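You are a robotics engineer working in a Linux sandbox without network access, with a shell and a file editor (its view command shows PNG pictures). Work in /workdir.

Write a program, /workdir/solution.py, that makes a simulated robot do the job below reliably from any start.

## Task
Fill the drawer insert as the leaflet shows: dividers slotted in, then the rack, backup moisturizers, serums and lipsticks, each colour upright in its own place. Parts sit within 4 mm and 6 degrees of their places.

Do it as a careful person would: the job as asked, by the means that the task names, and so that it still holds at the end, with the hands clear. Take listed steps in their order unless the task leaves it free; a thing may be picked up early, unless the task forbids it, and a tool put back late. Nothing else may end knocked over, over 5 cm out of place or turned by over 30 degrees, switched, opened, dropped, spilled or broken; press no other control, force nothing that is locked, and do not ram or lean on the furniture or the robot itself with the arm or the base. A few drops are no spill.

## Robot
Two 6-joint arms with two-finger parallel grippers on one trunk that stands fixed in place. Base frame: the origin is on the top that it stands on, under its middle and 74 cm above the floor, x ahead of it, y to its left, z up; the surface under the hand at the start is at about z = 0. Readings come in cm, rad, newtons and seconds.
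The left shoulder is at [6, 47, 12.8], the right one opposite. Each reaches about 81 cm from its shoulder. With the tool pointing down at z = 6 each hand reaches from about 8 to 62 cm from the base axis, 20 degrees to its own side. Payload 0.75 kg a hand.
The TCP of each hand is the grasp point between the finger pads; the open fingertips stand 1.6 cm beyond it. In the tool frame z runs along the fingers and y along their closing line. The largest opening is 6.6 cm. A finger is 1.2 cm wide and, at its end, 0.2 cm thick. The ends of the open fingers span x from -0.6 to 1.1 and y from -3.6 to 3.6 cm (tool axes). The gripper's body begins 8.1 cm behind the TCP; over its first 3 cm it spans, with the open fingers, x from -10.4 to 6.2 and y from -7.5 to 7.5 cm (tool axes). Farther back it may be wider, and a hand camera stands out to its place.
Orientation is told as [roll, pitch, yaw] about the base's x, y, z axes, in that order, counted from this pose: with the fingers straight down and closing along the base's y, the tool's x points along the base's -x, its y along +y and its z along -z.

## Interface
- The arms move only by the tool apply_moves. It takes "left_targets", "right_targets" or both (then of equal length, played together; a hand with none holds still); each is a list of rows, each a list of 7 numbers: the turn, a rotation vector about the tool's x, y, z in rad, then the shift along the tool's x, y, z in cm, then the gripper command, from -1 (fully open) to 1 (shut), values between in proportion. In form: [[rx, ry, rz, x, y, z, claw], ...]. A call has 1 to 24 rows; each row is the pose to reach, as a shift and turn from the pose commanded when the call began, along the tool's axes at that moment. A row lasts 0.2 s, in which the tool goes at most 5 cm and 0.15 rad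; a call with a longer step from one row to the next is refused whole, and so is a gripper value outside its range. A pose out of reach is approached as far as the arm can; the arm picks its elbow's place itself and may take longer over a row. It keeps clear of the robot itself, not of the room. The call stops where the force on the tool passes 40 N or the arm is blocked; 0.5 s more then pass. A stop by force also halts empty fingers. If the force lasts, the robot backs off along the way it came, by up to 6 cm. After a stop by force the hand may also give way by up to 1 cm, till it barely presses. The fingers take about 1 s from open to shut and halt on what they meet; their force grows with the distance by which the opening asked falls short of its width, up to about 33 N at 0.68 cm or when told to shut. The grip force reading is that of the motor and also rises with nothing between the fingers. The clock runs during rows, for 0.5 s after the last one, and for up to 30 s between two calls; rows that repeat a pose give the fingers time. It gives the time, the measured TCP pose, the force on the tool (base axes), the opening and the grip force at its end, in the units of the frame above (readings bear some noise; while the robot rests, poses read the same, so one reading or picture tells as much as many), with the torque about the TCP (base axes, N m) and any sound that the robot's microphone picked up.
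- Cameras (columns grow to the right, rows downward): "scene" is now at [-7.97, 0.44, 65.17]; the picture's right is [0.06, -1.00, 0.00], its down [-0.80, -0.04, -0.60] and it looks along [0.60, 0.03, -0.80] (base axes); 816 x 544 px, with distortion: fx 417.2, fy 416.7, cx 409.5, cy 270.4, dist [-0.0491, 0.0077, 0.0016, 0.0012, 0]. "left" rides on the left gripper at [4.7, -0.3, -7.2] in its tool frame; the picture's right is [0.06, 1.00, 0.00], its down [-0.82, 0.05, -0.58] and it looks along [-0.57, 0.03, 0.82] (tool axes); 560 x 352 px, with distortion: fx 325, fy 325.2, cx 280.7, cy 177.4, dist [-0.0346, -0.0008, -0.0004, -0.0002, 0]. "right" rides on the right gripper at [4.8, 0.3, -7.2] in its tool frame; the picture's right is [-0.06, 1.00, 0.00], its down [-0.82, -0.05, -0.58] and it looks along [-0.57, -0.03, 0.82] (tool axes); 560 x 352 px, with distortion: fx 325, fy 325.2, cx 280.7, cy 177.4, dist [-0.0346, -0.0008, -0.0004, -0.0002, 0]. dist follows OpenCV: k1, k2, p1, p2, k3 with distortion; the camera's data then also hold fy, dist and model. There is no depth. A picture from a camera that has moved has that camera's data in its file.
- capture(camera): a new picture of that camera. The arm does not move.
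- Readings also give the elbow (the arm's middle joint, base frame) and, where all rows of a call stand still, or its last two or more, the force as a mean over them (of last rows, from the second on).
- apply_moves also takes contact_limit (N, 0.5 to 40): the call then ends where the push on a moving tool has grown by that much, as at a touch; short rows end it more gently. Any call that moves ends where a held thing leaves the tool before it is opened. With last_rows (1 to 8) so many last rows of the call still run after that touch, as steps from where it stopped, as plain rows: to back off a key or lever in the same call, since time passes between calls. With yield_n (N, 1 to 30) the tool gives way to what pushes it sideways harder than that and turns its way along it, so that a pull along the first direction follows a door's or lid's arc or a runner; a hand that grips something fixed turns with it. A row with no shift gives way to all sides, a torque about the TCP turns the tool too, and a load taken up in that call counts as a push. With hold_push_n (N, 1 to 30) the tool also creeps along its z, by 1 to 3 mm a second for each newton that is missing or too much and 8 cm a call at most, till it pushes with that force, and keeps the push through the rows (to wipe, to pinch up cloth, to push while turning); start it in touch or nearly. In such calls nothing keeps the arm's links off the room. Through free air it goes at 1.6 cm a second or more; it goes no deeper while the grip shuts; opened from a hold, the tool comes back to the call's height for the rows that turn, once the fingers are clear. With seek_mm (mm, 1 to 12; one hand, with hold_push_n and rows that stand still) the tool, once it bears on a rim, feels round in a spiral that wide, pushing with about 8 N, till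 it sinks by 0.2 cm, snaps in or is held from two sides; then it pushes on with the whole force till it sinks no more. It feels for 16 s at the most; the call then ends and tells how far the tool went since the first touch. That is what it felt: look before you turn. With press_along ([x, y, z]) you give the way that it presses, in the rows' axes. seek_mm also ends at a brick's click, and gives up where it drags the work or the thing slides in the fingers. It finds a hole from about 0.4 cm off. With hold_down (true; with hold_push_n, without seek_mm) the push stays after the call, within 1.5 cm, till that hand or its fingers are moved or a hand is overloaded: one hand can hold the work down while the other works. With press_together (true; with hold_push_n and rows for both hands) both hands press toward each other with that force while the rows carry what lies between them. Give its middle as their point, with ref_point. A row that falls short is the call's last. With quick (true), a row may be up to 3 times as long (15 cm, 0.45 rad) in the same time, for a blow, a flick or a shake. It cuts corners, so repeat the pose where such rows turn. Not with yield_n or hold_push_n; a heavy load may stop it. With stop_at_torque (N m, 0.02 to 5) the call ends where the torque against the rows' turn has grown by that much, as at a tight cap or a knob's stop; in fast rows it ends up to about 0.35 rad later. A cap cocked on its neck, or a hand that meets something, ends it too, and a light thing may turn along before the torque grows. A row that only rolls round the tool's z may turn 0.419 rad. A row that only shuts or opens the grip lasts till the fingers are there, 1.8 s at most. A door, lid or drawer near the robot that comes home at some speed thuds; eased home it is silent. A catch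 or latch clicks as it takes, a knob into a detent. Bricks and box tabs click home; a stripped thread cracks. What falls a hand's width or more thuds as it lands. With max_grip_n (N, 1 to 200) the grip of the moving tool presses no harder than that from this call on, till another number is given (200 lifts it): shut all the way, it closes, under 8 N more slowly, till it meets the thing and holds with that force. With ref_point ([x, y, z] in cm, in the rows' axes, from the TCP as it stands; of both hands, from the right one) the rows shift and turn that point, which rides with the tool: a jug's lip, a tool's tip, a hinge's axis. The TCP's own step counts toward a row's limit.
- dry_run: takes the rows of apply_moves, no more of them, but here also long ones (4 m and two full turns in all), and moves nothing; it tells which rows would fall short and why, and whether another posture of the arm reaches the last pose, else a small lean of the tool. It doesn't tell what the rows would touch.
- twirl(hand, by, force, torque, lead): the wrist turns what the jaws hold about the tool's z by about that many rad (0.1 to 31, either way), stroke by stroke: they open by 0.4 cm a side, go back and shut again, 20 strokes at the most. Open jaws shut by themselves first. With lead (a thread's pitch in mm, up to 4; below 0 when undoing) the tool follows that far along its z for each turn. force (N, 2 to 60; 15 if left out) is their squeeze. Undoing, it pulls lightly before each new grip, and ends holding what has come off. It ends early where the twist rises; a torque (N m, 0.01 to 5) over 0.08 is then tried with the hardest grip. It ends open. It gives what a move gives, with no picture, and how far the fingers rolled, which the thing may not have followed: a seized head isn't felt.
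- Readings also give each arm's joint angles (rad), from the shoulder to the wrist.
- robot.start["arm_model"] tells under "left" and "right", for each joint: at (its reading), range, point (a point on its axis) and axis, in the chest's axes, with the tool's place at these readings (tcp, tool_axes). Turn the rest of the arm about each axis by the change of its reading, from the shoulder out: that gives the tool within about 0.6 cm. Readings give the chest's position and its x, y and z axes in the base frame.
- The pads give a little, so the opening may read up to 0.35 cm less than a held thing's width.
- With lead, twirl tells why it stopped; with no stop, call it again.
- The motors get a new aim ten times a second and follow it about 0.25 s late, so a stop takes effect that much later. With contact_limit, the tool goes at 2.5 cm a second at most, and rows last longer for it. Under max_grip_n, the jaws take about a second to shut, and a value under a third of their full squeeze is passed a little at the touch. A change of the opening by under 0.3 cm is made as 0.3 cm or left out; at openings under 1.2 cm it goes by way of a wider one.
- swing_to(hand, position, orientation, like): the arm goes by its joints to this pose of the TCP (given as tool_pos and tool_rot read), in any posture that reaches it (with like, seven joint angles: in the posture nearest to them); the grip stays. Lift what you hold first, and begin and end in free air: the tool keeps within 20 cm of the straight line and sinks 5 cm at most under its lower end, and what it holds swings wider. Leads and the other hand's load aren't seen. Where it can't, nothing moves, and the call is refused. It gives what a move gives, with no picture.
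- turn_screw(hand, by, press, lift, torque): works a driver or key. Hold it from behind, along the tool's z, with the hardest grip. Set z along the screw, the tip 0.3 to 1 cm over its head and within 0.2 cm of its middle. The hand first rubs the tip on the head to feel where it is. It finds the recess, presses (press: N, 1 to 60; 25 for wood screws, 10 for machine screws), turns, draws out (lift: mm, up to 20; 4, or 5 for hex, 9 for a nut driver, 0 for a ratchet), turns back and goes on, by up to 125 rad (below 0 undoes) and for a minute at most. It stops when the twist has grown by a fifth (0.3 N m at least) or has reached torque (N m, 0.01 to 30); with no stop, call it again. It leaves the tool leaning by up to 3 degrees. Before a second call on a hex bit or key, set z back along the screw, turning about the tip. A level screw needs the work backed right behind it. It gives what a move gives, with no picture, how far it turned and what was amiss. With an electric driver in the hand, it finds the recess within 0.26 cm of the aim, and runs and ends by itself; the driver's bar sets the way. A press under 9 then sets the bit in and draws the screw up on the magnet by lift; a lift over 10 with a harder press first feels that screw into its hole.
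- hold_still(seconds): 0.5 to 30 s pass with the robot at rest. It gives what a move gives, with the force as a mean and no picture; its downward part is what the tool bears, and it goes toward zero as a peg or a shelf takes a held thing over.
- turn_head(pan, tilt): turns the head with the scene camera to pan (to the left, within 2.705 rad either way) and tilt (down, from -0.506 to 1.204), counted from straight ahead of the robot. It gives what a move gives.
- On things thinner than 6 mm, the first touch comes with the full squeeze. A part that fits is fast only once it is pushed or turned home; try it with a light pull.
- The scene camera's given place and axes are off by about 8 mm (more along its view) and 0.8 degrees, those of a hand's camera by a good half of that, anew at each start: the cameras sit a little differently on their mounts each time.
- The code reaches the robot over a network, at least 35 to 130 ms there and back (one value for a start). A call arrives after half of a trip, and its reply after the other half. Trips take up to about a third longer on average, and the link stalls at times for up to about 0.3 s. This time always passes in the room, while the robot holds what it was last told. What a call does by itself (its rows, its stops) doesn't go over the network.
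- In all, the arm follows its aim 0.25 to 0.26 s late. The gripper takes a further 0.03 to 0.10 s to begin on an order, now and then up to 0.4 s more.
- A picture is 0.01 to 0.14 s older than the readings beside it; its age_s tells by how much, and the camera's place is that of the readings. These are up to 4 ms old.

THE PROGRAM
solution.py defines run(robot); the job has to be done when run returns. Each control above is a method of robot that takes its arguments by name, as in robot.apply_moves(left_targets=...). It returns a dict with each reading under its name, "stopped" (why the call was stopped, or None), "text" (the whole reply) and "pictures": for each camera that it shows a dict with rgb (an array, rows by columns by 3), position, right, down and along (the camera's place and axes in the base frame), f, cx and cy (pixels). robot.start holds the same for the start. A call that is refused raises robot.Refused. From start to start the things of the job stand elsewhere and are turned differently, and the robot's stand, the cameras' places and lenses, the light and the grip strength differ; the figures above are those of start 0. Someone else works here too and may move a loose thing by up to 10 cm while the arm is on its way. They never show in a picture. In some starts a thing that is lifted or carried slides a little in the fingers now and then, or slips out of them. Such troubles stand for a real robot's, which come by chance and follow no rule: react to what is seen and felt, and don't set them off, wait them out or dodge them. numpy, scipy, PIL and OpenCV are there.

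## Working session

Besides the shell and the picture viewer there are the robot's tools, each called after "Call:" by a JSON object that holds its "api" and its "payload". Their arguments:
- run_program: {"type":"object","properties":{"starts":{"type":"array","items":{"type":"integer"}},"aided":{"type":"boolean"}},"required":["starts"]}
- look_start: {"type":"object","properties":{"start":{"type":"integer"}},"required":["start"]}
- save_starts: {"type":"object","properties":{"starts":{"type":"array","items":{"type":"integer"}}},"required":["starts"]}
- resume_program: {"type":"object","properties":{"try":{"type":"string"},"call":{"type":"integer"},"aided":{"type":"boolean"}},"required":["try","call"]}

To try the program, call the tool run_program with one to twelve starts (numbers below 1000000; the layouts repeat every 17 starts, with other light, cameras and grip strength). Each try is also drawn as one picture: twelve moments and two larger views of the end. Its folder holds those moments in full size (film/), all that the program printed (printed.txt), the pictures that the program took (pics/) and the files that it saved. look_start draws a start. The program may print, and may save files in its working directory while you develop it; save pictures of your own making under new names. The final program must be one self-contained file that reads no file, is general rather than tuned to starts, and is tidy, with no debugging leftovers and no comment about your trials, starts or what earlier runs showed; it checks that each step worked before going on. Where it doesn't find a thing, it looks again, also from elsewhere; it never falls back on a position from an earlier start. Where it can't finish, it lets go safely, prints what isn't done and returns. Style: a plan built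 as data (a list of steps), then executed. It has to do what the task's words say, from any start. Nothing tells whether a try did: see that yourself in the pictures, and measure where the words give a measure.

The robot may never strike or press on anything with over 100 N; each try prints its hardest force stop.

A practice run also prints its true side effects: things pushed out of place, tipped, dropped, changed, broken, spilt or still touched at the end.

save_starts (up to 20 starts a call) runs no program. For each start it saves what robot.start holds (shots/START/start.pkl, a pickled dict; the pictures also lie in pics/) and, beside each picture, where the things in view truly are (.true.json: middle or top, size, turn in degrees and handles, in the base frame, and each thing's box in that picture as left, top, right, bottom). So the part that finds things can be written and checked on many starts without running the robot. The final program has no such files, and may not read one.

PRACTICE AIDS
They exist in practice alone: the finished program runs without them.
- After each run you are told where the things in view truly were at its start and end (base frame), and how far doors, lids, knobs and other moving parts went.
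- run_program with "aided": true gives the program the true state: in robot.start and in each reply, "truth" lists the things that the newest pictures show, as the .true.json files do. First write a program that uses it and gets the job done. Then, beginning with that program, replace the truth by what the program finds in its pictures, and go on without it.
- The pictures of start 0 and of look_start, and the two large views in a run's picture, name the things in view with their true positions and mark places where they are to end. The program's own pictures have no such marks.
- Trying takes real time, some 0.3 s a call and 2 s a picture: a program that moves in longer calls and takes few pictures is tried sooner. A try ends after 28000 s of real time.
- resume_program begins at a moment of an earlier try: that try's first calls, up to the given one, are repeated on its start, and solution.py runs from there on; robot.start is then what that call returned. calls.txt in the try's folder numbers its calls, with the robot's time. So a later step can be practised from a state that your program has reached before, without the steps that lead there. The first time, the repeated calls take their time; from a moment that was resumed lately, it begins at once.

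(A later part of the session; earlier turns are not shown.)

```bash
cd /workdir && cat src/h_world.py src/i_motion.py
```

```text
# ----------------------------------------------------------------------------
# The world as the robot believes it to be
# ----------------------------------------------------------------------------

HEAD_DOUBT = spread(0.9, 0.013)
SHOT_DOUBT = spread(0.025, 0.001)
SHOTS_KEPT, SEARCH_ROUNDS = 20, 4
# The support of a thing's edges below which it is taken not to be there, and above which it surely is.
LEAST_SUPPORT, GOOD_SUPPORT = 0.33, 0.5

Match = namedtuple('Match', 'sound merit support T beliefs')


class Thing(Frame):
    def __init__(self, beliefs, name, kind):
        super().__init__(beliefs, shape=KINDS[kind].build(name))
        self.name, self.kind, self.found, self.placed = name, kind, False, None
        self.doubted, self.least_support = False, LEAST_SUPPORT

    @property
    def middle(self):
        return apply(self.T, self.shape.middle)

    @property
    def fallen(self):
        """Whether it is a divider or the rack, and lies on its side."""
        return bool(KINDS[self.kind].turns) and abs(self.T[2, 1]) > 0.7

    def put(self, T):
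        """Takes another pose, with the same doubt."""
        self.local = squared(self.local @ inverse(self.T) @ T)


class World:
    def __init__(self, robot):
        self.robot, self.beliefs, self.random = robot, Beliefs(), np.random.default_rng(0)
        self.arms = {side: Arm(robot, self.beliefs, side) for side in SHOULDERS}
        self.things = {name: Thing(self.beliefs, name, kind) for name, kind in INVENTORY}
        self.mat, self.insert, self.rack = (self.things[name] for name in ('mat', 'insert', 'rack'))
        self.head, self.unexplored, self.room = Frame(self.beliefs), True, pose((36.0, 0.0, 0.0))
        self.shots, self.barred, self.asked = [Frame(self.beliefs) for _ in range(SHOTS_KEPT)], [], {}

    def forget(self, beliefs):
        self.beliefs.restore(beliefs)
        for thing in self.things.values():
            thing.found = thing.doubted = False

    def other(self, arm):
        return next(other for other in self.arms.values() if other is not arm)

    def known(self, without=()):
        return [thing for thing in self.things.values() if thing.found and thing not in without]

    def resting(self, without=()):
        return self.known([self.mat, *without, *(arm.load for arm in self.arms.values())])

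    def in_doubt(self):
        return [thing for thing in self.resting() if thing.doubted]

    def of_kind(self, kind):
        return [thing for thing in self.things.values() if thing.kind == kind]

    def skins(self, without=()):
        """Points all over the things that rest on the table or the mat."""
        return np.concatenate([apply(t.T, t.shape.skin(0.25)) for t in self.resting(without)] + [[(0.0, 0.0, -9.0)]])

    def ground(self, xy):
        """The height of the table, the mat or the insert's floor at these places."""
        level = np.zeros(len(xy))
        for thing, half, height in ((self.mat, MAT_HALF, MAT_HEIGHT), (self.insert, INNER, FLOOR)):
            if thing.found:
                T = thing.T
                level[np.all(np.abs((xy - T[:2, 3]) @ T[:2, :2]) < half, 1)] = T[2, 3] + height
        return level

    @property
    def wall(self):
        return self.room[1, 3] + WALL

    def fixtures(self):
        return [Placed(shape, self.room) for shape in FURNITURE] + [Placed(shape, pose()) for shape in FEET]

    def aim_head(self, pan, tilt):
        self.robot.turn_head(pan=pan, tilt=tilt)
        self.robot.hold_still(seconds=0.5)
        self.head.reset(told_pose(self.robot.capture(camera='scene')['pictures']['scene']), HEAD_DOUBT)

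    def look(self, *cameras):
        views = []
        for camera in cameras:
            picture = self.robot.capture(camera=camera)['pictures'][camera]
            note('PIC', camera, '-')  #DBG
            self.shots.append(self.shots.pop(0))
            self.shots[-1].reset(pose(), SHOT_DOUBT, self.arms[camera].camera if camera in self.arms else self.head)
            views.append(View(picture, self.shots[-1], camera, {side: (arm.q, arm.gap) for side, arm in self.arms.items()}))
        return views

    def scene(self, view, without=()):
        """The placed shapes that a view shows: the things first."""
        shapes = [Placed(thing.shape, thing.T) for thing in self.known(without)]
        shapes += [Placed(TABLE, self.room)] + self.fixtures()
        for side, (q, gap) in view.postures.items():
            arm = self.arms[side]
            tool = view.T @ inverse(arm.camera.local) if side == view.camera else arm.tool_at(q)
            shapes += arm_parts(side, q + arm.joints.local, tool, gap)
        return shapes

    def fit(self, views, things, rounds=3, tries=1):
        """Fits things to views; of several tries the best is kept."""
        pairs, before, results = list(product(views, things)), self.beliefs.save(), []
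        for seed in range(tries):
            self.beliefs.restore(before)
            fit = Fit(self.beliefs, pairs, self.scene, rounds, seed)
            results.append((fit.support()[0], fit, self.beliefs.save()))
        _, fit, after = max(results, key=lambda result: result[0])
        self.beliefs.restore(after)
        return fit

    def weigh(self, views, thing, others, guesses):
        """Fits a thing from each guess (pose, doubt) and keeps the first, unless another is clearly better.

        Returns the support of its edges."""
        before, results = self.beliefs.save(), []
        for T, doubt in guesses:
            self.beliefs.restore(before)
            thing.put(T)
            thing.loosen(doubt)
            fit = self.fit(views, dict.fromkeys([thing, *others]))
            support, count = fit.support(thing)
            note('WATCH', thing.name, '/'.join('%.2f(%d)' % fit.support(thing, v) for v in views), 'all %.2f' % fit.support()[0], 'moved', norm(fit.moved))  #DBG
            results.append(((support - 0.3 - 0.03 * bool(results)) * count, support, self.beliefs.save()))
        _, support, after = max(results, key=lambda result: result[0])
        self.beliefs.restore(after if support > 0.7 * LEAST_SUPPORT else before)
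        return support

    def support(self, views, thing, step=3.0):
        """For points on a thing's visible edges, how well the views bear them out where the thing is believed to be."""
        each = [np.zeros(0)]
        for edges in (Edges(view, thing, self.scene(view), step) for view in views):
            if len(edges):
                edges.search(4)
                each.append(edges.support())
        return np.concatenate(each)

    def review(self, views):
        """Puts in doubt each loose thing whose place is in plain sight but doesn't show it."""
        for thing in self.resting():
            each = [] if thing.placed or thing.kind in HOLDERS else self.support(views, thing)
            if len(each) >= 20 and each.mean() < thing.least_support:
                note('ASTRAY', thing.name, each.mean(), len(each))  #DBG
                thing.doubted, thing.least_support = True, 0.6 * each.mean()

    def check_way_round(self, thing, views):
        """Turns a thing end for end, and a fallen one also over, if its edges fit better so."""
        pivot, merits = pose(thing.shape.middle * UP), []
        flips = [(1, 1, 1), (-1, -1, 1)] + [(1, -1, -1), (-1, 1, -1)] * int(thing.fallen)
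        choices = [thing.local @ pivot @ pose(R=np.diag(flip)) @ inverse(pivot) for flip in flips]
        for thing.local in choices:
            merits.append(np.sum(self.support(views, thing, 1.0) - 0.45))
        note('SEARCH', 'WAY', thing.name, np.round(merits, 1))  #DBG
        thing.local = choices[int(np.argmax(merits))]

    def _rest_doubt(self, thing, T, propped):
        """How far a thing may be from a guess: if it lies level, or if it is propped up."""
        corners, size = apply(T, thing.shape.skin(2.0))[:, :2], thing.shape.radius
        yaw, tilt = min(0.25, 0.8 / size), min(0.25, 0.4 * (1 + propped) / size)
        if propped or np.ptp(self.ground(np.r_[corners + 0.4, corners - 0.4])) > 0.1:
            doubt = spread(0.4, (tilt, tilt, yaw))
        else:
            doubt = spread((0.4, 0.4, 0.03), (0.004, 0.004, yaw))
        if thing.kind == 'rack' and not propped:
            doubt[:3, :3] += np.outer(T[:3, 0], T[:3, 0]) * (0.3 * HOLE_PITCH) ** 2
        return doubt

    def fit_mat(self, views, T):
        """The mat's edges are rounded, so they aren't allowed to correct the cameras."""
        before, self.mat.found = self.beliefs.save(), True
        self.mat.reset(T, spread((0.8, 2.5, 0.0), (0.0, 0.0, 0.02)))
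        support = self.fit(views, [self.mat], 4).support()[0]
        T = self.mat.T
        self.beliefs.restore(before)
        self.mat.reset(T, spread(0.0, 0.0))
        self.mat.found, self.room = support > 0.15, pose(T[:3, 3])
        note('SEARCH', 'mat', T[:2, 3], support)  #DBG

    def _search_holder(self, holder, views, evidences):
        """A holder is easiest to find together with its dividers, as long as none has been taken out."""
        filled = not any(thing.placed for thing in self.of_kind(HOLDERS[holder.kind].holds))
        bare, holder.shape = holder.shape, holder_shape(HOLDERS[holder.kind], filled)
        self._search(holder, views, evidences)
        holder.shape = bare

    def _free_slots(self, thing):
        slots = [self.things[name].T @ pose((0, y, 0)) for name, holder in HOLDERS.items()
                 if holder.holds == thing.kind and self.things[name].found for y in holder.slots]
        return [T for T in slots if all(norm(other.T[:3, 3] - T[:3, 3]) > 1.5 for other in self.of_kind(thing.kind) if other.found)]

    def _search(self, thing, views, evidences, askew=False):
        """Looks for one thing. Of the likely poses, the one whose colours and edges fit best is taken."""
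        search = Search(thing.shape, KINDS[thing.kind], evidences, self.ground, self.random)
        before, results, taken = self.beliefs.save(), [], cKDTree(self.skins([thing]))

        def attempt(T, propped=False, expected=False):
            self.beliefs.restore(before)
            doubt = self._rest_doubt(thing, T, propped)
            thing.reset(T, doubt)
            support, count = self.fit(views, [thing], tries=3 if thing in (self.insert, self.rack) else 1).support()
            thing.unpin(T, doubt)
            gain, area = search.score(thing.T)
            if np.mean(taken.query(apply(thing.T, thing.shape.skin(1.0)), distance_upper_bound=0.4)[0] < 0.4) > 0.4:
                support = gain = 0.0
            elif expected and norm(offset(thing.T, T)[:3]) < 0.8:
                gain = max(gain, 0.2 * area)
            rate = gain / max(area, 1.0)
            merit = 0.3 * gain + (support - 0.3) * count * np.clip(0.4 + 3 * rate, 0.2, 1.0)
            sound = count >= 12 and rate > 0.02 and support + 0.25 * min(rate, 1.0) > 0.6 or count >= 100 and support > 0.75
            note('ATTEMPT', thing.name, apply(T, thing.shape.middle), thing.middle, thing.T[2, 2], heading(thing.T[:3, 0] + thing.T[:3, 2]), support, count, rate, merit)  #DBG
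            results.append(Match(sound, merit - propped * (0.04 * abs(merit) + 6), support, thing.T, self.beliefs.save()))
            results.sort(key=lambda match: -match.merit - 6 * match.sound)

        thing.found = True
        for T in self._free_slots(thing):
            attempt(T, expected=True)
        for _ in range(SEARCH_ROUNDS):
            least = 0.5 * search.score(search.poses[0])[0]
            likely = search.poses[:1] + [T for T in search.poses[1:4] if search.score(T)[0] >= least]
            for T in likely:
                attempt(T)
            for T in search.twins(results[0].T):
                attempt(T)
            if askew and least > 0 and results[0].support < 0.65:
                for T in likely[:3]:
                    attempt(search.askew(T), propped=True)
                for T in search.twins(results[0].T):
                    attempt(T, propped=True)
            if least <= 0 or results[0].sound and results[0].support > GOOD_SUPPORT:
                break
            search.dismiss(likely)
        T = results[0].T
        if thing is self.insert:
            results.clear()
        if not results or results[0].support < 0.55:
            attempt(T, propped=True)
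        best = results[0]
        thing.found, thing.doubted = best.sound, best.sound and best.support < GOOD_SUPPORT
        self.beliefs.restore(best.beliefs if thing.found else before)
        note('SEARCH', thing.name, thing.found, thing.middle, f'tilt {np.degrees(angle_between(thing.T[:3, 2], UP)):.0f} sup {best.support:.2f}', np.round([r[1] for r in results]))  #DBG

    def find(self, things, views, askew=False):
        """Looks for things all over the table. Returns those that weren't found."""
        for thing in things:
            thing.found, thing.placed, thing.least_support = False, None, LEAST_SUPPORT
        evidences = None
        for thing in things:
            evidences = evidences or [Evidence(view, self.scene(view)) for view in views]
            if thing is self.mat:
                self.fit_mat(views, Search(thing.shape, KINDS['mat'], evidences, self.ground, self.random).poses[0])
            elif thing.kind in HOLDERS:
                self._search_holder(thing, views, evidences)
            else:
                self._search(thing, views, evidences, askew and thing is not self.insert)
            if thing in (self.mat, self.insert):
                evidences = None
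            elif thing.found:
                for evidence in evidences:
                    evidence.add(Placed(thing.shape, thing.T))
        return [thing for thing in things if not thing.found]
# ----------------------------------------------------------------------------
# Getting about without touching anything
# ----------------------------------------------------------------------------

TALLEST = 11.0
ARM_GAP = 3.5
WRIST_REACH = 59.3
ELBOW_ROOM = 5.0


class Obstacles:
    """Distances from points to the things that stand around. Where one is missing, it may be anywhere."""

    def __init__(self, world, without=()):
        points = world.skins(without)
        self.world, self.tree, self.top = world, cKDTree(points), points[:, 2].max()
        self.fixed = cKDTree(np.concatenate([apply(T, shape.skin(1.0)) for shape, T in world.fixtures()]))

    def clearance(self, points, most=2.5):
        near = points[points[:, 2] < self.top + most]
        return min(self.tree.query(near, distance_upper_bound=most)[0].min(initial=most),
                   self.fixture_clearance(points, most + 0.3) - 0.3, self.world.wall - points[:, 1].max())

    def fixture_clearance(self, points, most):
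        return float(min(most, self.fixed.query(points, distance_upper_bound=most)[0].min()))

    def headroom(self, points):
        """How far the points are above the ground, or above all that may stand there unseen."""
        if self.world.unexplored:
            return float(points[:, 2].min() - TALLEST)
        low = points[points[:, 2] < points[:, 2].min() + 2.0]
        return float(np.min(low[:, 2] - self.world.ground(low[:, :2])))


def elbow_excess(world, arm, q):
    """By how much the upper arm leans back too far towards the wall."""
    room = world.wall - ELBOW_ROOM - SHOULDERS[arm.side][1]
    return max(0.0, -np.arcsin(min(1.0, room / (UPPER_ARM[2] * max(-np.sin(q[0]), 0.01)))) - q[1])


def off_wall(world, arm, q):
    return q + elbow_excess(world, arm, q) * np.array([0, 1, -1, 0, 0, 0])


def reachable(world, arm, q, margin=0.03):
    return leeway(q) > margin and q[2] < 2.8 and not elbow_excess(world, arm, q)


def raised(arm, q, rise):
    """The joints for the tool that much higher; it gives way towards the shoulder where the reach ends."""
    T = shifted(arm.tool_at(q), rise * UP)
    w = T[:3, 3] - WRIST * T[:3, 2] - SHOULDERS[arm.side]
    reach = max(WRIST_REACH, norm(w - rise * UP))
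    excess = max(0.0, np.hypot(w[0], w[1]) - np.sqrt(max(reach ** 2 - w[2] ** 2, 1.0)))
    return np.clip(arm.solve(shifted(T, -excess * unit(w * [1, 1, 0]))), JOINT_LOW, JOINT_HIGH)


def moving_points(arm, q, whole=False):
    """Points on the arm and on what it holds."""
    points = [arm.skin(q, whole=whole)]
    if arm.load is not None:
        points.append(apply(arm.tool_at(q) @ arm.load.local, arm.load.shape.skin(0.6)))
    return np.concatenate(points)


class Sweep:
    """The room that an arm takes up at some joint readings."""

    def __init__(self, arm, qs):
        self.tree = cKDTree(np.concatenate([moving_points(arm, q, whole=True)[::2] for q in qs]))

    def distance(self, arm, qs):
        """How near the other arm comes to it along a path."""
        return min(self.tree.query(moving_points(arm, q, whole=True)[::3], distance_upper_bound=8.0)[0].min() for q in qs)


def route(world, arm, goal):
    """The lowest clear path to these joints: straight up, across by the joints, and straight down.

    A divider goes high over everything, since it easily swings in the fingers."""
    obstacles = Obstacles(world)

    def room(q):
        points = moving_points(arm, q)
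        return min(obstacles.clearance(points), obstacles.headroom(points))

    def climb(q, level):
        rise = level - moving_points(arm, q)[:, 2].min()
        return [q] + [off_wall(world, arm, raised(arm, q, rise * t)) for t in eased(int(rise / 3.0 + 2.0)) if rise > 0.5]

    low = arm.load is not None and not arm.load.kind.endswith('divider')
    for level in (0.0, 5.0, 7.5) * low + (TALLEST, 13.5, 16.0, 20.0, 25.0, 31.0):
        up, down = climb(arm.q, level), climb(goal, level)
        across = [up[-1]] + [off_wall(world, arm, q) for q in arm.sweep(down[-1], up[-1])]
        probes = [(a + b) / 2 for a, b in zip(across, across[1:])] + across
        if all(room(q) > 1.8 for q in probes) and all(room(q) > min(room(way[0]) - 0.2, 1.0) for way in (up, down) for q in way):
            return up[1:] + (across if len(up) > 1 else across[1:]) + (down[::-1] if len(down) > 1 else [])
    raise OutOfReach(f'no clear way for the {arm.side} arm')


def travel(world, arm, goal, ahead=()):
    """Takes an arm to these joints. The other one first makes way for that, and for the joints that lie ahead."""
    path = route(world, arm, goal)
    other = world.other(arm)
    if Sweep(other, [other.q]).distance(arm, path + list(ahead)) < ARM_GAP:
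        rest(world, other)
    if Sweep(other, [other.q]).distance(arm, path + list(ahead)) < 0.5 * ARM_GAP:
        raise OutOfReach('the arms are in the way of each other')
    if not arm.can_follow(path + list(ahead)):
        raise OutOfReach(f'the {arm.side} arm has no room to get there')
    arm.sag = 0.5 * arm.sag
    arm.follow(path)


def outward(arm, p, lean=0.0, turn=0.0):
    """A tool pose that faces away from the shoulder, with the fingers leaning outward."""
    return pose(p, rot_z(heading(p - SHOULDERS[arm.side]) + turn) @ rot_y(-lean) @ TOOL_DOWN)


def rest_joints(arm):
    return backward(arm.side, outward(arm, SHOULDERS[arm.side] * [1.0, 0.9, 0.0] + [17.0, 0.0, 28.0]))


def rest(world, arm):
    if norm(arm.q - rest_joints(arm)) > 0.2:
        arm.follow(route(world, arm, rest_joints(arm)))


def viewpoints(world, arm, target, distance, tilt, turn):
    """Joints at which the hand's camera looks at a point, about so far tilted from straight down."""
    obstacles, target = Obstacles(world), np.asarray(target, float)
    for more, share in product((0.0, 0.15, 0.3), (1.0, 0.6)):
        R = outward(arm, target, tilt + more - angle_between(arm.camera.local[:3, 2], UP), turn * share)[:3, :3]
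        camera = pose(R=R) @ arm.camera.local
        for reach in distance * np.array([1.0, 1.1, 0.9, 1.2, 1.35]):
            q = arm.solve(pose(target - reach * camera[:3, 2] - camera[:3, 3], R))
            if reachable(world, arm, q, 0.05):
                points = arm.skin(q)
                if obstacles.headroom(points) > 2.0 and obstacles.clearance(points, 4.0) >= 4.0:
                    yield q
```

```bash
cd /workdir && cat src/j_survey.py src/k_a_places.py src/k_grasps.py src/l_a_watching.py
```

```text
# ----------------------------------------------------------------------------
# Getting to know the arms and the table
# ----------------------------------------------------------------------------

# The head's pan and tilt for one try after another, and the least support that the insert's edges must then get.
HEAD_AIMS = (((0.0, 0.95), 0.62), ((0.1, 0.85), 0.55), ((-0.1, 1.05), 0.4))
ROUGHLY_SEEN = spread(0.25, 0.006)

# Views for the left arm, mirrored for the right one: (distance, tilt, turn) and (x, y) of what is looked at.
INSERT_VIEWS = ((32.0, 0.6, 0.0), (32.0, 0.7, 0.7), (34.0, 0.85, -0.5))
TABLE_VIEWS = (((42.0, 22.0), (32.0, 0.6, -0.7)), ((36.0, 40.0), (36.0, 0.3, 0.3)), ((20.0, 14.0), (36.0, 0.5, 0.0)))
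FURTHER_VIEWS = (((40.0, 46.0), (30.0, 0.25, -0.8)), ((26.0, 30.0), (30.0, 0.2, 1.0)), ((14.0, 24.0), (30.0, 0.3, 0.0)),
                 ((46.0, 14.0), (30.0, 0.3, 0.3)))
CLOSE_VIEWS = ((24.0, 0.3, 0.6), (26.0, 0.6, -0.6))
INSPECTION_VIEW = (32.0, 0.6, -0.6)


def nearby(world, thing):
    return [t for t in world.known([world.mat]) if norm(t.middle - thing.middle) < 4.0 + t.shape.radius]


def look_from(world, arm, target, how):
    """Takes a picture of a point with the hand's camera, if the arm can."""
    distance, tilt, turn = how
    for q in islice(viewpoints(world, arm, target, distance, tilt, turn * arm.sign), 3):
        try:
            travel(world, arm, q)
        except OutOfReach:
            continue
        return world.look(arm.side)
    return []


def look_around(world, arm, stations):
    views = []
    for (x, y), how in stations:
        views += look_from(world, arm, (x, y * arm.sign, 2.0), how)
    rest(world, arm)
    return views


def free_arms(world):
    return [arm for arm in world.arms.values() if arm.load is None]


def look_closely(world, point):
    """Pictures of a point from several sides, by the nearest free hand that can take them."""
    for arm in sorted(free_arms(world), key=lambda arm: norm(SHOULDERS[arm.side] - point)):
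        views = [view for how in CLOSE_VIEWS for view in look_from(world, arm, point, how)]
        if views:
            return views
    return []


def look_over(world):
    """A picture from the head with both arms out of the way."""
    for arm in world.arms.values():
        rest(world, arm)
    return world.look('scene')


def confirm(world, thing, views):
    """Fits a thing to close views. Tells whether it is about where it was believed to be."""
    guesses = [(thing.T, spread(0.15, 0.01)), (thing.T, spread((0.6, 0.6, 0.2), min(0.1, 0.6 / thing.shape.radius)))]
    there = world.weigh(views, thing, nearby(world, thing), guesses) > GOOD_SUPPORT
    if there and (thing.fallen or KINDS[thing.kind].turns == 1) and not thing.placed:
        world.check_way_round(thing, views)
    return there


def search(world, things):
    """Looks for things: where they were, then where the head seems to see them, and then all around."""
    views = []
    for thing in things:
        if thing.found:
            views = look_closely(world, thing.middle)
            thing.found = bool(views) and confirm(world, thing, views)
    for stations in ((), TABLE_VIEWS, FURTHER_VIEWS):
        missing = [thing for thing in things if not thing.found]
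        if missing:
            world.unexplored = True
            around = [view for arm in free_arms(world) for view in look_around(world, arm, stations)]
            world.find(missing, (around or views) + look_over(world), askew=True)
            for thing in world.known():
                if thing in missing:
                    views = look_closely(world, thing.middle) + world.look('scene')
                    if not confirm(world, thing, views):
                        world.find([thing], views, askew=True)
    world.unexplored = not all(thing.found for thing in world.things.values())
    for thing in things:
        thing.doubted = False


def calibrate(world, arm):
    """Learns where the camera sits on the hand from the fingers, and where the arm truly is from the insert."""
    seen = []
    for how in INSERT_VIEWS:
        views = look_from(world, arm, world.insert.middle + SHOULDERS[arm.side] * [0.0, 0.1, 0.0], how)
        if views and not seen:
            for gap in (4.3, 2.3, FULL_GAP):
                arm.set_gap(gap)
                views = world.look(arm.side)
                fit = world.fit(views, arm.fingers.values())
                note('FINGERS', arm.side, fit.support())  #DBG
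        if views:
            fit = world.fit(views, [world.insert], 4, 3 if seen else 12)
            note('SEARCH', 'CALIBRATE', arm.side, *fit.support(), norm(fit.moved), arm.joints.local)  #DBG
            seen += views
    return seen


def level_insert(world):
    """Takes in that the insert lies flat on the mat, unless it is seen to be propped up."""
    insert = world.insert
    flat = pose(np.r_[insert.T[:2, 3], MAT_HEIGHT], rot_z(heading(insert.T[:3, 0])))
    miss = offset(flat, insert.T)[2:5]
    note('SEARCH', 'LEVEL', miss, np.sqrt(np.diag(world.beliefs.doubt(insert))[2:5]))  #DBG
    if norm(miss[1:]) < 0.02:
        world.beliefs.observe(insert.jacobian()[2:5], miss, np.diag([0.04, 0.003, 0.003]) ** 2)


def take_bearings(world):
    """Finds the insert and calibrates the arms, afresh with another aim of the head if the pictures disagree.

    Returns the hands' views of the insert, and those of the table."""
    blank = world.beliefs.save()
    for (pan, tilt), least in HEAD_AIMS:
        world.forget(blank)
        world.aim_head(pan, tilt)
        if not world.find([world.mat, world.insert], look_over(world)):
            world.insert.loosen(ROUGHLY_SEEN)
            close, views = [], []
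            for arm in world.arms.values():
                close += calibrate(world, arm)
                views += look_around(world, arm, TABLE_VIEWS)
            world.check_way_round(world.insert, close)
            note('SEARCH', 'BEARINGS', np.array([world.support([view], world.insert).mean() for view in close]), world.support(close, world.insert).mean())  #DBG
            if close and world.support(close, world.insert).mean() > least:
                return close, views
    raise Trouble('the insert on its mat is not to be seen')


def survey(world):
    close, views = take_bearings(world)
    level_insert(world)
    views += world.look('scene')
    world.fit(views, [world.insert], tries=3)
    world.fit_mat(views, world.mat.T)
    world.find([thing for thing in world.things.values() if not thing.found], views)
    for thing in world.known():
        if thing.kind.endswith('divider'):
            world.fit(close, [thing])
        if thing.kind == 'short divider':
            world.check_way_round(thing, close + views)
    checkpoint(world, 'survey')  #DBG
    search(world, [thing for thing in world.things.values() if thing.doubted or not thing.found])
# ----------------------------------------------------------------------------
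# Where the leaflet puts the parts
# ----------------------------------------------------------------------------

CELLS = (10.65, 3.55, -3.55, -10.65)
LONG_ROWS, SHORT_ROW, JAR_ROW, SERUM_ROW, RACK_ROW = (2.81, -3.18), 2.74, 6.25, -0.16, -6.85
ACROSS = rot_z(np.pi / 2)


class Place(namedtuple('Place', 'base seat entry')):
    """A thing's pose in the frame of a base, and the height above it at which the thing first meets walls."""

    def at(self, rise):
        return self.base.T @ shifted(self.seat, rise * UP)


def in_insert(world, x, y, R=None):
    return Place(world.insert, pose((x, y, SEAT), R), RIM - SEAT)


def in_rack(world, hole):
    return Place(world.rack, pose((hole * HOLE_PITCH, 0.0, HOLE_FLOOR)), RACK_HEIGHT - HOLE_FLOOR)


def in_holder(world, kind):
    """The slots for a divider: in both bars of its own holder, and for a short one also in either bar of the long holder."""
    places = []
    for name, holder in HOLDERS.items():
        if world.things[name].found and (kind == holder.holds or kind == 'short divider'):
            middles = (0.0,) if kind == holder.holds else (holder.bars, -holder.bars)
            places += [Place(world.things[name], pose((x, y, 0.0), rot_z(yaw)), HOLDER_HEIGHT)
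                       for x, y, yaw in product(middles, holder.slots, (0.0, np.pi)[:3 - KINDS[kind].turns])]
    return places


def on_mat(world, T):
    return Place(world.mat, inverse(world.mat.T) @ T, 0.0)


def is_free(world, thing, place):
    return cKDTree(world.skins([thing, place.base])).query(apply(place.at(0.0), thing.shape.skin(0.6)), distance_upper_bound=1.0)[0].min() > 0.6
# ----------------------------------------------------------------------------
# Choosing an arm and a grasp
# ----------------------------------------------------------------------------

# The thing's width, the opening to approach with, how far the tips pass a spot, the spots (x, z),
# how far above its seat the thing is let go, how much a leaning hand hinders fitting it,
# the turns about its length from a grasp from above, and by how much the tips may graze what it lies on.
Grip = namedtuple('Grip', 'width opening depth spots drop fuss rolls graze', defaults=(0.0, 0.0, (0.0,), 0.0))
GRIPS = {
    'long divider': Grip(2 * DIVIDER_HALF, 1.8, 0.7, ((-1.2, 1.6), (1.2, 1.6)), fuss=8.0),
    'short divider': Grip(2 * DIVIDER_HALF, 1.8, 0.7, ((-2.6, 1.7), (-1.9, 1.7), (2.4, 1.7), (3.2, 1.7)), fuss=40.0),
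    'rack': Grip(2 * RACK_HALF[1], 6.2, 0.6, ((0.0, 3.4), (0.0, 3.6)), drop=0.6),
    'jar': Grip(5.4, FULL_GAP, 0.7, ((0.0, 3.95), (0.0, 4.25)), drop=0.05),
    'serum': Grip(3.58, 5.0, 0.7, ((0.0, 4.1),)),
    'lipstick': Grip(1.84, 3.2, 0.35, ((0.0, 5.2),), drop=0.1),
}
SIDES = (-np.pi / 2, np.pi / 2)
FALLEN_GRIPS = {
    'long divider': Grip(DIVIDER_HEIGHT, 4.2, 0.22, ((-3.5, 1.4), (3.5, 1.4)), rolls=SIDES, graze=0.5),
    'short divider': Grip(DIVIDER_HEIGHT, 4.2, 0.22, ((-3.0, 1.4), (3.0, 1.4)), rolls=SIDES, graze=0.5),
    'rack': Grip(RACK_HEIGHT, 5.8, 0.3, ((-2.6, 2.05), (2.6, 2.05)), rolls=SIDES),
}
# How far the fingers may lean from a thing's axis. Round things may also be grasped lying, if need be by the foot.
LEANS = np.radians([0, 10, 20, 30, 38, 45])
ROUND_LEANS = np.r_[LEANS, np.radians([52, 60, 90, 110, 125])]
FOOT_SPOT, FOOT_LEANS = (0.0, 1.8), np.radians([110, 125])
STEEPEST_LEAN, STEEPEST_ROLL = 1.06, 0.8
ROUND_SPINS = np.radians(np.arange(0, 360, 22.5))
LYING_SPINS = np.radians([-15, -8, 8, 15, 165, 172, 188, 195])
LIFT = 4.5
LEAST_CLEARANCE = 0.2
MOVE_COST = 4.0
FEW_SPOTS, MANY_SPOTS = 3, 10
BARRED_AROUND = np.array([2.0, 2.0, 2.0, 0.45, 0.45, 0.45])

# A hold is a grasp on a thing at one place. T is the thing's pose, turned to whichever of its like sides suits.
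Hold = namedtuple('Hold', 'cost T')
# A move without a place takes a fallen thing up, to be passed to the other hand.
Move = namedtuple('Move', 'cost arm grip grasp start place', defaults=(None,) * 5)
NO_MOVE = Move(np.inf)


@cache
def grasps(thing, grip):
    """Poses of the tool in the thing's frame at which the thing stays clear of the palm."""
    palm, turns = cKDTree(PALM.skin(0.6)), KINDS[thing.kind].turns
    ways = list(product(grip.spots, LEANS if turns else ROUND_LEANS)) + [(FOOT_SPOT, lean) for lean in FOOT_LEANS if not turns]
    poses = [pose((x, 0, z), rot_x(roll) @ rot_z(flip) @ rot_y(signed) @ TOOL_DOWN) @ pose(grip.depth * UP - TIP[:3, 3])
             for ((x, z), lean), roll, flip in product(ways, grip.rolls, (0.0, np.pi) if turns == 1 else (0.0,))
             for signed in sorted({-lean, lean})]
    return [G for G in poses if palm.query(apply(inverse(G), thing.shape.skin(0.6)))[0].min() > 0.8]


def like_poses(thing, T):
    """The poses that can't be told from this one. The first pose of a round thing has its y level."""
    turns = KINDS[thing.kind].turns
    spins = (0.0, np.pi)[:turns] or ROUND_SPINS
    if not turns and T[2, 2] < 0.99:
        T, spins = T @ pose(R=rot_z(np.arctan2(T[2, 1], T[2, 0]))), np.r_[spins, LYING_SPINS]
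    return [T @ pose(R=rot_z(a)) for a in spins]


def effort(world, arm, tool, distance):
    """How awkward it is for an arm to come to a pose from this far away."""
    q, away = arm.solve(tool), arm.solve(withdrawn(tool, distance))
    if not (reachable(world, arm, q, 0.08) and reachable(world, arm, away, 0.05)):
        return np.inf
    return 8 * max(0.0, 1.0 - away[2]) ** 2 + 8 * max(0.0, 0.3 - leeway(q)) ** 2 + 0.12 * (q[5] ** 2 + q[3] ** 2)


@cache
def own_body():
    return cKDTree(np.concatenate([shape.skin(1.0) for shape in FEET]))


class Planner:
    """Finds the cheapest way to bring a thing to a goal, if need be by way of places where it is set down."""

    def __init__(self, world, thing, ignored=(), grip=None):
        self.world, self.thing, self.obstacles = world, thing, Obstacles(world, [thing, *ignored])
        holders = [arm for arm in world.arms.values() if arm.load is thing and not grip]
        self.grip = holders[0].grip if holders else grip or (FALLEN_GRIPS if thing.fallen else GRIPS)[thing.kind]
        self.grasps = [inverse(thing.local)] if holders else grasps(thing, self.grip)
        self.keys = list(product(holders or world.arms.values(), range(len(self.grasps))))
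        self.skin, self._holds = hand_skin(self.grip.opening), {}

    def strain(self, arm, tool):
        """How awkward a pose is for an arm."""
        lean, roll = angle_between(tool[:3, 2], -UP), abs(tool[2, 1])
        if lean > STEEPEST_LEAN or roll > np.sin(STEEPEST_ROLL):
            return np.inf
        if any(other is arm and norm(offset(tool, T) / BARRED_AROUND) < 1 for other, T in self.world.barred):
            return np.inf
        return (lean / 0.6) ** 2 + 12 * roll + effort(self.world, arm, tool, LIFT)

    def crowding(self, tool):
        """How near the open hand comes to anything else."""
        points = apply(withdrawn(tool, self.grip.graze), self.skin)
        low = points[points[:, 2] < 4.0]
        heights = np.r_[low[:, 2] - self.world.ground(low[:, :2]), 9.0]
        clearance = self.obstacles.clearance(points, 1.2)
        if min(clearance, heights.min()) < LEAST_CLEARANCE:
            return np.inf
        return 5 * (1.2 - clearance) ** 2 + 0.3 * (5.0 - self.obstacles.fixture_clearance(points[::4], 5.0)) ** 2

    def clears_robot(self, arm, tool):
        """Near its own body, the robot is asked whether the hand may go there."""
        if own_body().query(apply(tool, self.skin[::4]), distance_upper_bound=6.0)[0].min() > 6.0:
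            return True
        q = arm.solve(tool)
        question = arm, *np.round(q / 0.02)
        if question not in self.world.asked:
            self.world.asked[question] = arm.can_follow(arm.sweep(raised(arm, q, TALLEST))[::3] + [raised(arm, q, LIFT), q + RUN_UP, q])
        return self.world.asked[question]

    def hold(self, T, key):
        if (T.tobytes(), key) not in self._holds:
            arm, grasp = key[0], self.grasps[key[1]]
            best = Hold(np.inf, None)
            for strain, like in sorted(((self.strain(arm, like @ grasp), like) for like in like_poses(self.thing, T)), key=lambda x: x[0]):
                if strain >= best.cost:
                    break
                cost = strain + self.crowding(like @ grasp)
                if cost < best.cost and self.clears_robot(arm, like @ grasp):
                    best = Hold(cost, like)
            self._holds[T.tobytes(), key] = best
        return self._holds[T.tobytes(), key]

    def move(self, start, place):
        """The best way to do it with one grasp. A thing in hand has no start."""
        best, goal = NO_MOVE, place.at(self.grip.drop)
        for key in self.keys:
            there, grasp = self.hold(goal, key), self.grasps[key[1]]
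            cost = MOVE_COST + there.cost + (place.base is self.world.insert) * self.grip.fuss * angle_between(grasp[:3, 2], -UP) ** 2
            if cost < best.cost:
                here = Hold(0.0, None) if start is None else self.hold(start, key)
                if cost + here.cost < best.cost:
                    turned = place._replace(seat=place.seat @ inverse(goal) @ there.T)
                    best = Move(cost + here.cost, key[0], self.grip, grasp, here.T, turned)
        return best

    def first_move(self, place):
        """The first move of the cheapest way, with the cost of the whole way."""
        if self.thing.fallen:
            holds = [(self.hold(self.thing.T, key), *key) for key in self.keys]
            best = cheapest(Move(hold.cost, arm, self.grip, self.grasps[k], hold.T) for hold, arm, k in holds if hold.cost < np.inf)
        else:
            best = self._by_way_of(stops(self.world, self.thing, FEW_SPOTS), place)
            if not best.arm and any(self.hold(self.thing.T, key).cost < np.inf for key in self.keys):
                best = self._by_way_of(stops(self.world, self.thing, MANY_SPOTS), place)
        note('MOVE', self.thing.name, best.cost, best.arm and (best.arm.side, best.grasp[:3, 3], best.place and best.place.at(0)[:3, 3]))  #DBG
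        return best

    def _by_way_of(self, groups, place):
        best, onward = self.move(self.thing.T, place), [(0.0, place)]
        for moves, group in enumerate(groups, 2):
            if best.cost < moves * (MOVE_COST + 0.5):
                break
            group = [(min(cost + self.move(stop.at(0.0), then).cost for cost, then in onward), stop) for stop in group]
            for cost, stop in sorted(group, key=lambda pair: pair[0]):
                if cost + MOVE_COST < best.cost:
                    move = self.move(self.thing.T, stop)
                    best = cheapest([best, move._replace(cost=cost + move.cost)])
                    onward.append((cost, stop))
        return best


def cheapest(moves):
    return min(moves, key=lambda move: move.cost, default=NO_MOVE)


def free_spots(world, thing, R, count, away_from=None):
    """Level places for a thing that is turned so, with room around them, where both arms reach."""
    grid = np.array(list(product(np.arange(13.0, 34.0, 1.5), np.arange(-25.0, 40.0, 1.5))))
    outline = (thing.shape.skin(2.0) - thing.shape.middle) @ R.T
    outline[:, :2] += 0.8 * unit(outline[:, :2])
    points = (grid[:, None] + outline[:, :2]).reshape(-1, 2)
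    levels = world.ground(points).reshape(len(grid), -1)
    others = np.concatenate([world.skins([thing])] + [apply(T, shape.skin(1.0)) for shape, T in world.fixtures()])
    room = cKDTree(others[:, :2]).query(points, distance_upper_bound=6.0)[0].reshape(len(grid), -1).min(1)
    merit = np.minimum(room, 5.0) - 0.08 * np.hypot(grid[:, 0] - 22.0, grid[:, 1])
    merit[(np.ptp(levels, axis=1) > 0.05) | (levels[:, 0] > 1.3 * MAT_HEIGHT) | (room < 0.7)] = -np.inf
    if away_from is not None:
        merit[np.linalg.norm(grid - away_from[:2], axis=1) < 12.0] = -np.inf
    for _ in range(count):
        best = int(np.argmax(merit))
        if merit[best] > -np.inf:
            yield on_mat(world, pose(np.r_[grid[best], levels[best, 0] - outline[:, 2].min()], R) @ pose(-thing.shape.middle))
        merit[np.linalg.norm(grid - grid[best], axis=1) < 17.0 / np.sqrt(count)] = -np.inf


def stops(world, thing, count, away_from=None):
    """Where a thing may be set down on its way: upright, and before that lying with its foot away from a shoulder."""
    if thing.kind.endswith('divider'):
        yield [place for place in in_holder(world, thing.kind) if is_free(world, thing, place)]
    else:
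        yield list(free_spots(world, thing, ACROSS, count, away_from))
    if not KINDS[thing.kind].turns:
        lying_down = KINDS[thing.kind].stances[1].R
        yield [place for shoulder in SHOULDERS.values()
               for place in free_spots(world, thing, rot_z(heading(shoulder - [22.0, 0.0, 0.0])) @ lying_down, count, away_from)]


def last_resorts(world, thing):
    """Where a held thing may be put in any way at all: as it would rest, or else as it hangs."""
    for Rs in ([stance.R for stance in KINDS[thing.kind].stances], [thing.T[:3, :3]]):
        yield [place for R, yaw in product(Rs, np.arange(8) * np.pi / 4) for place in free_spots(world, thing, rot_z(yaw) @ R, 2)]
# ----------------------------------------------------------------------------
# Watching the work
# ----------------------------------------------------------------------------

STIRRED = spread((0.12, 0.12, 0.02), (0.002, 0.002, 0.008))
SLID = spread((0.06, 0.01, 0.06), (0.004, 0.015, 0.002))
SLIPPED = spread((0.4, 0.02, 0.6), (0.01, 0.12, 0.005))
WATCH_POSTS = list(product((27.0, 34.0), (0.5, 0.8, 1.1), (-1.2, -0.8, -0.4, 0.0, 0.4)))


def corners(thing):
    """The corners of a thing's underside, or two points of its axis if it is round."""
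    if not KINDS[thing.kind].turns:
        return np.array([0 * UP, 0.5 * thing.shape.high[2] * UP])
    return np.array(list(product(*zip(thing.shape.low[:2], thing.shape.high[:2]), [0.0])))


class Lookout:
    """Judges from where the other hand best sees a held thing against the base that it goes into."""

    def __init__(self, world, worker, tool, base):
        self.world, self.worker, self.watcher = world, worker, world.other(worker)
        self.held, self.base = Placed(worker.load.shape, tool @ worker.load.local), Placed(base.shape, base.T)
        self.scene = [Placed(t.shape, t.T) for t in world.known([worker.load])] + [self.held] + worker.parts(worker.solve(tool))
        self.known = np.linalg.inv(spread(0.3, 0.03)) + self._information(worker.side, tool @ worker.camera.local, self.scene)

    def _information(self, camera, T, scene):
        view, parts = View(self.world.robot.start['pictures'][camera], Placed(None, T)), []
        for placed in (self.held, self.base):
            J = Edges(view, placed, scene, 8.0).slopes()[0] @ lever(placed.T[:3, 3] - self.held.T[:3, 3])
            parts.append(J.T @ J * 30 / (30 + len(J)) + 1e-4 * np.eye(6))
        return parts[0] @ np.linalg.solve(sum(parts), parts[1])

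    def doubt(self, q):
        """How uncertain the thing's corners are with the watcher at these joints."""
        scene, camera = self.scene + self.watcher.parts(q), self.watcher.tool_at(q) @ self.watcher.camera.local
        cov = np.linalg.inv(self.known + self._information(self.watcher.side, camera, scene)
                            + self._information('scene', self.world.head.T, scene))
        levers = [lever(self.held.T[:3, :3] @ corner)[:3] for corner in corners(self.worker.load)]
        return np.sqrt(max(np.trace(L @ cov @ L.T) for L in levers))

    def take_post(self, corridor, enough):
        """Moves the watcher to a better post, clear of the worker's corridor, unless it sees well enough."""
        world, watcher, now = self.world, self.watcher, self.doubt(self.watcher.q)
        note('POST', 'now', now, enough)  #DBG
        if now < enough:
            return
        target, taken = apply(self.held.T, self.held.shape.middle), Sweep(self.worker, corridor)
        posts = [q for distance, tilt, turn in WATCH_POSTS
                 for q in islice(viewpoints(world, watcher, target, distance, tilt, turn * watcher.sign), 1)]
        posts = sorted(((self.doubt(q), q) for q in posts if taken.distance(watcher, [q]) > ARM_GAP), key=lambda post: post[0])
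        note('POST', np.array([p[0] for p in posts]))  #DBG
        for doubt, q in posts[:4]:
            if doubt < 0.85 * now:
                path = route(world, watcher, q)
                if Sweep(self.worker, [self.worker.q]).distance(watcher, path) > ARM_GAP:
                    return watcher.follow(path)
```

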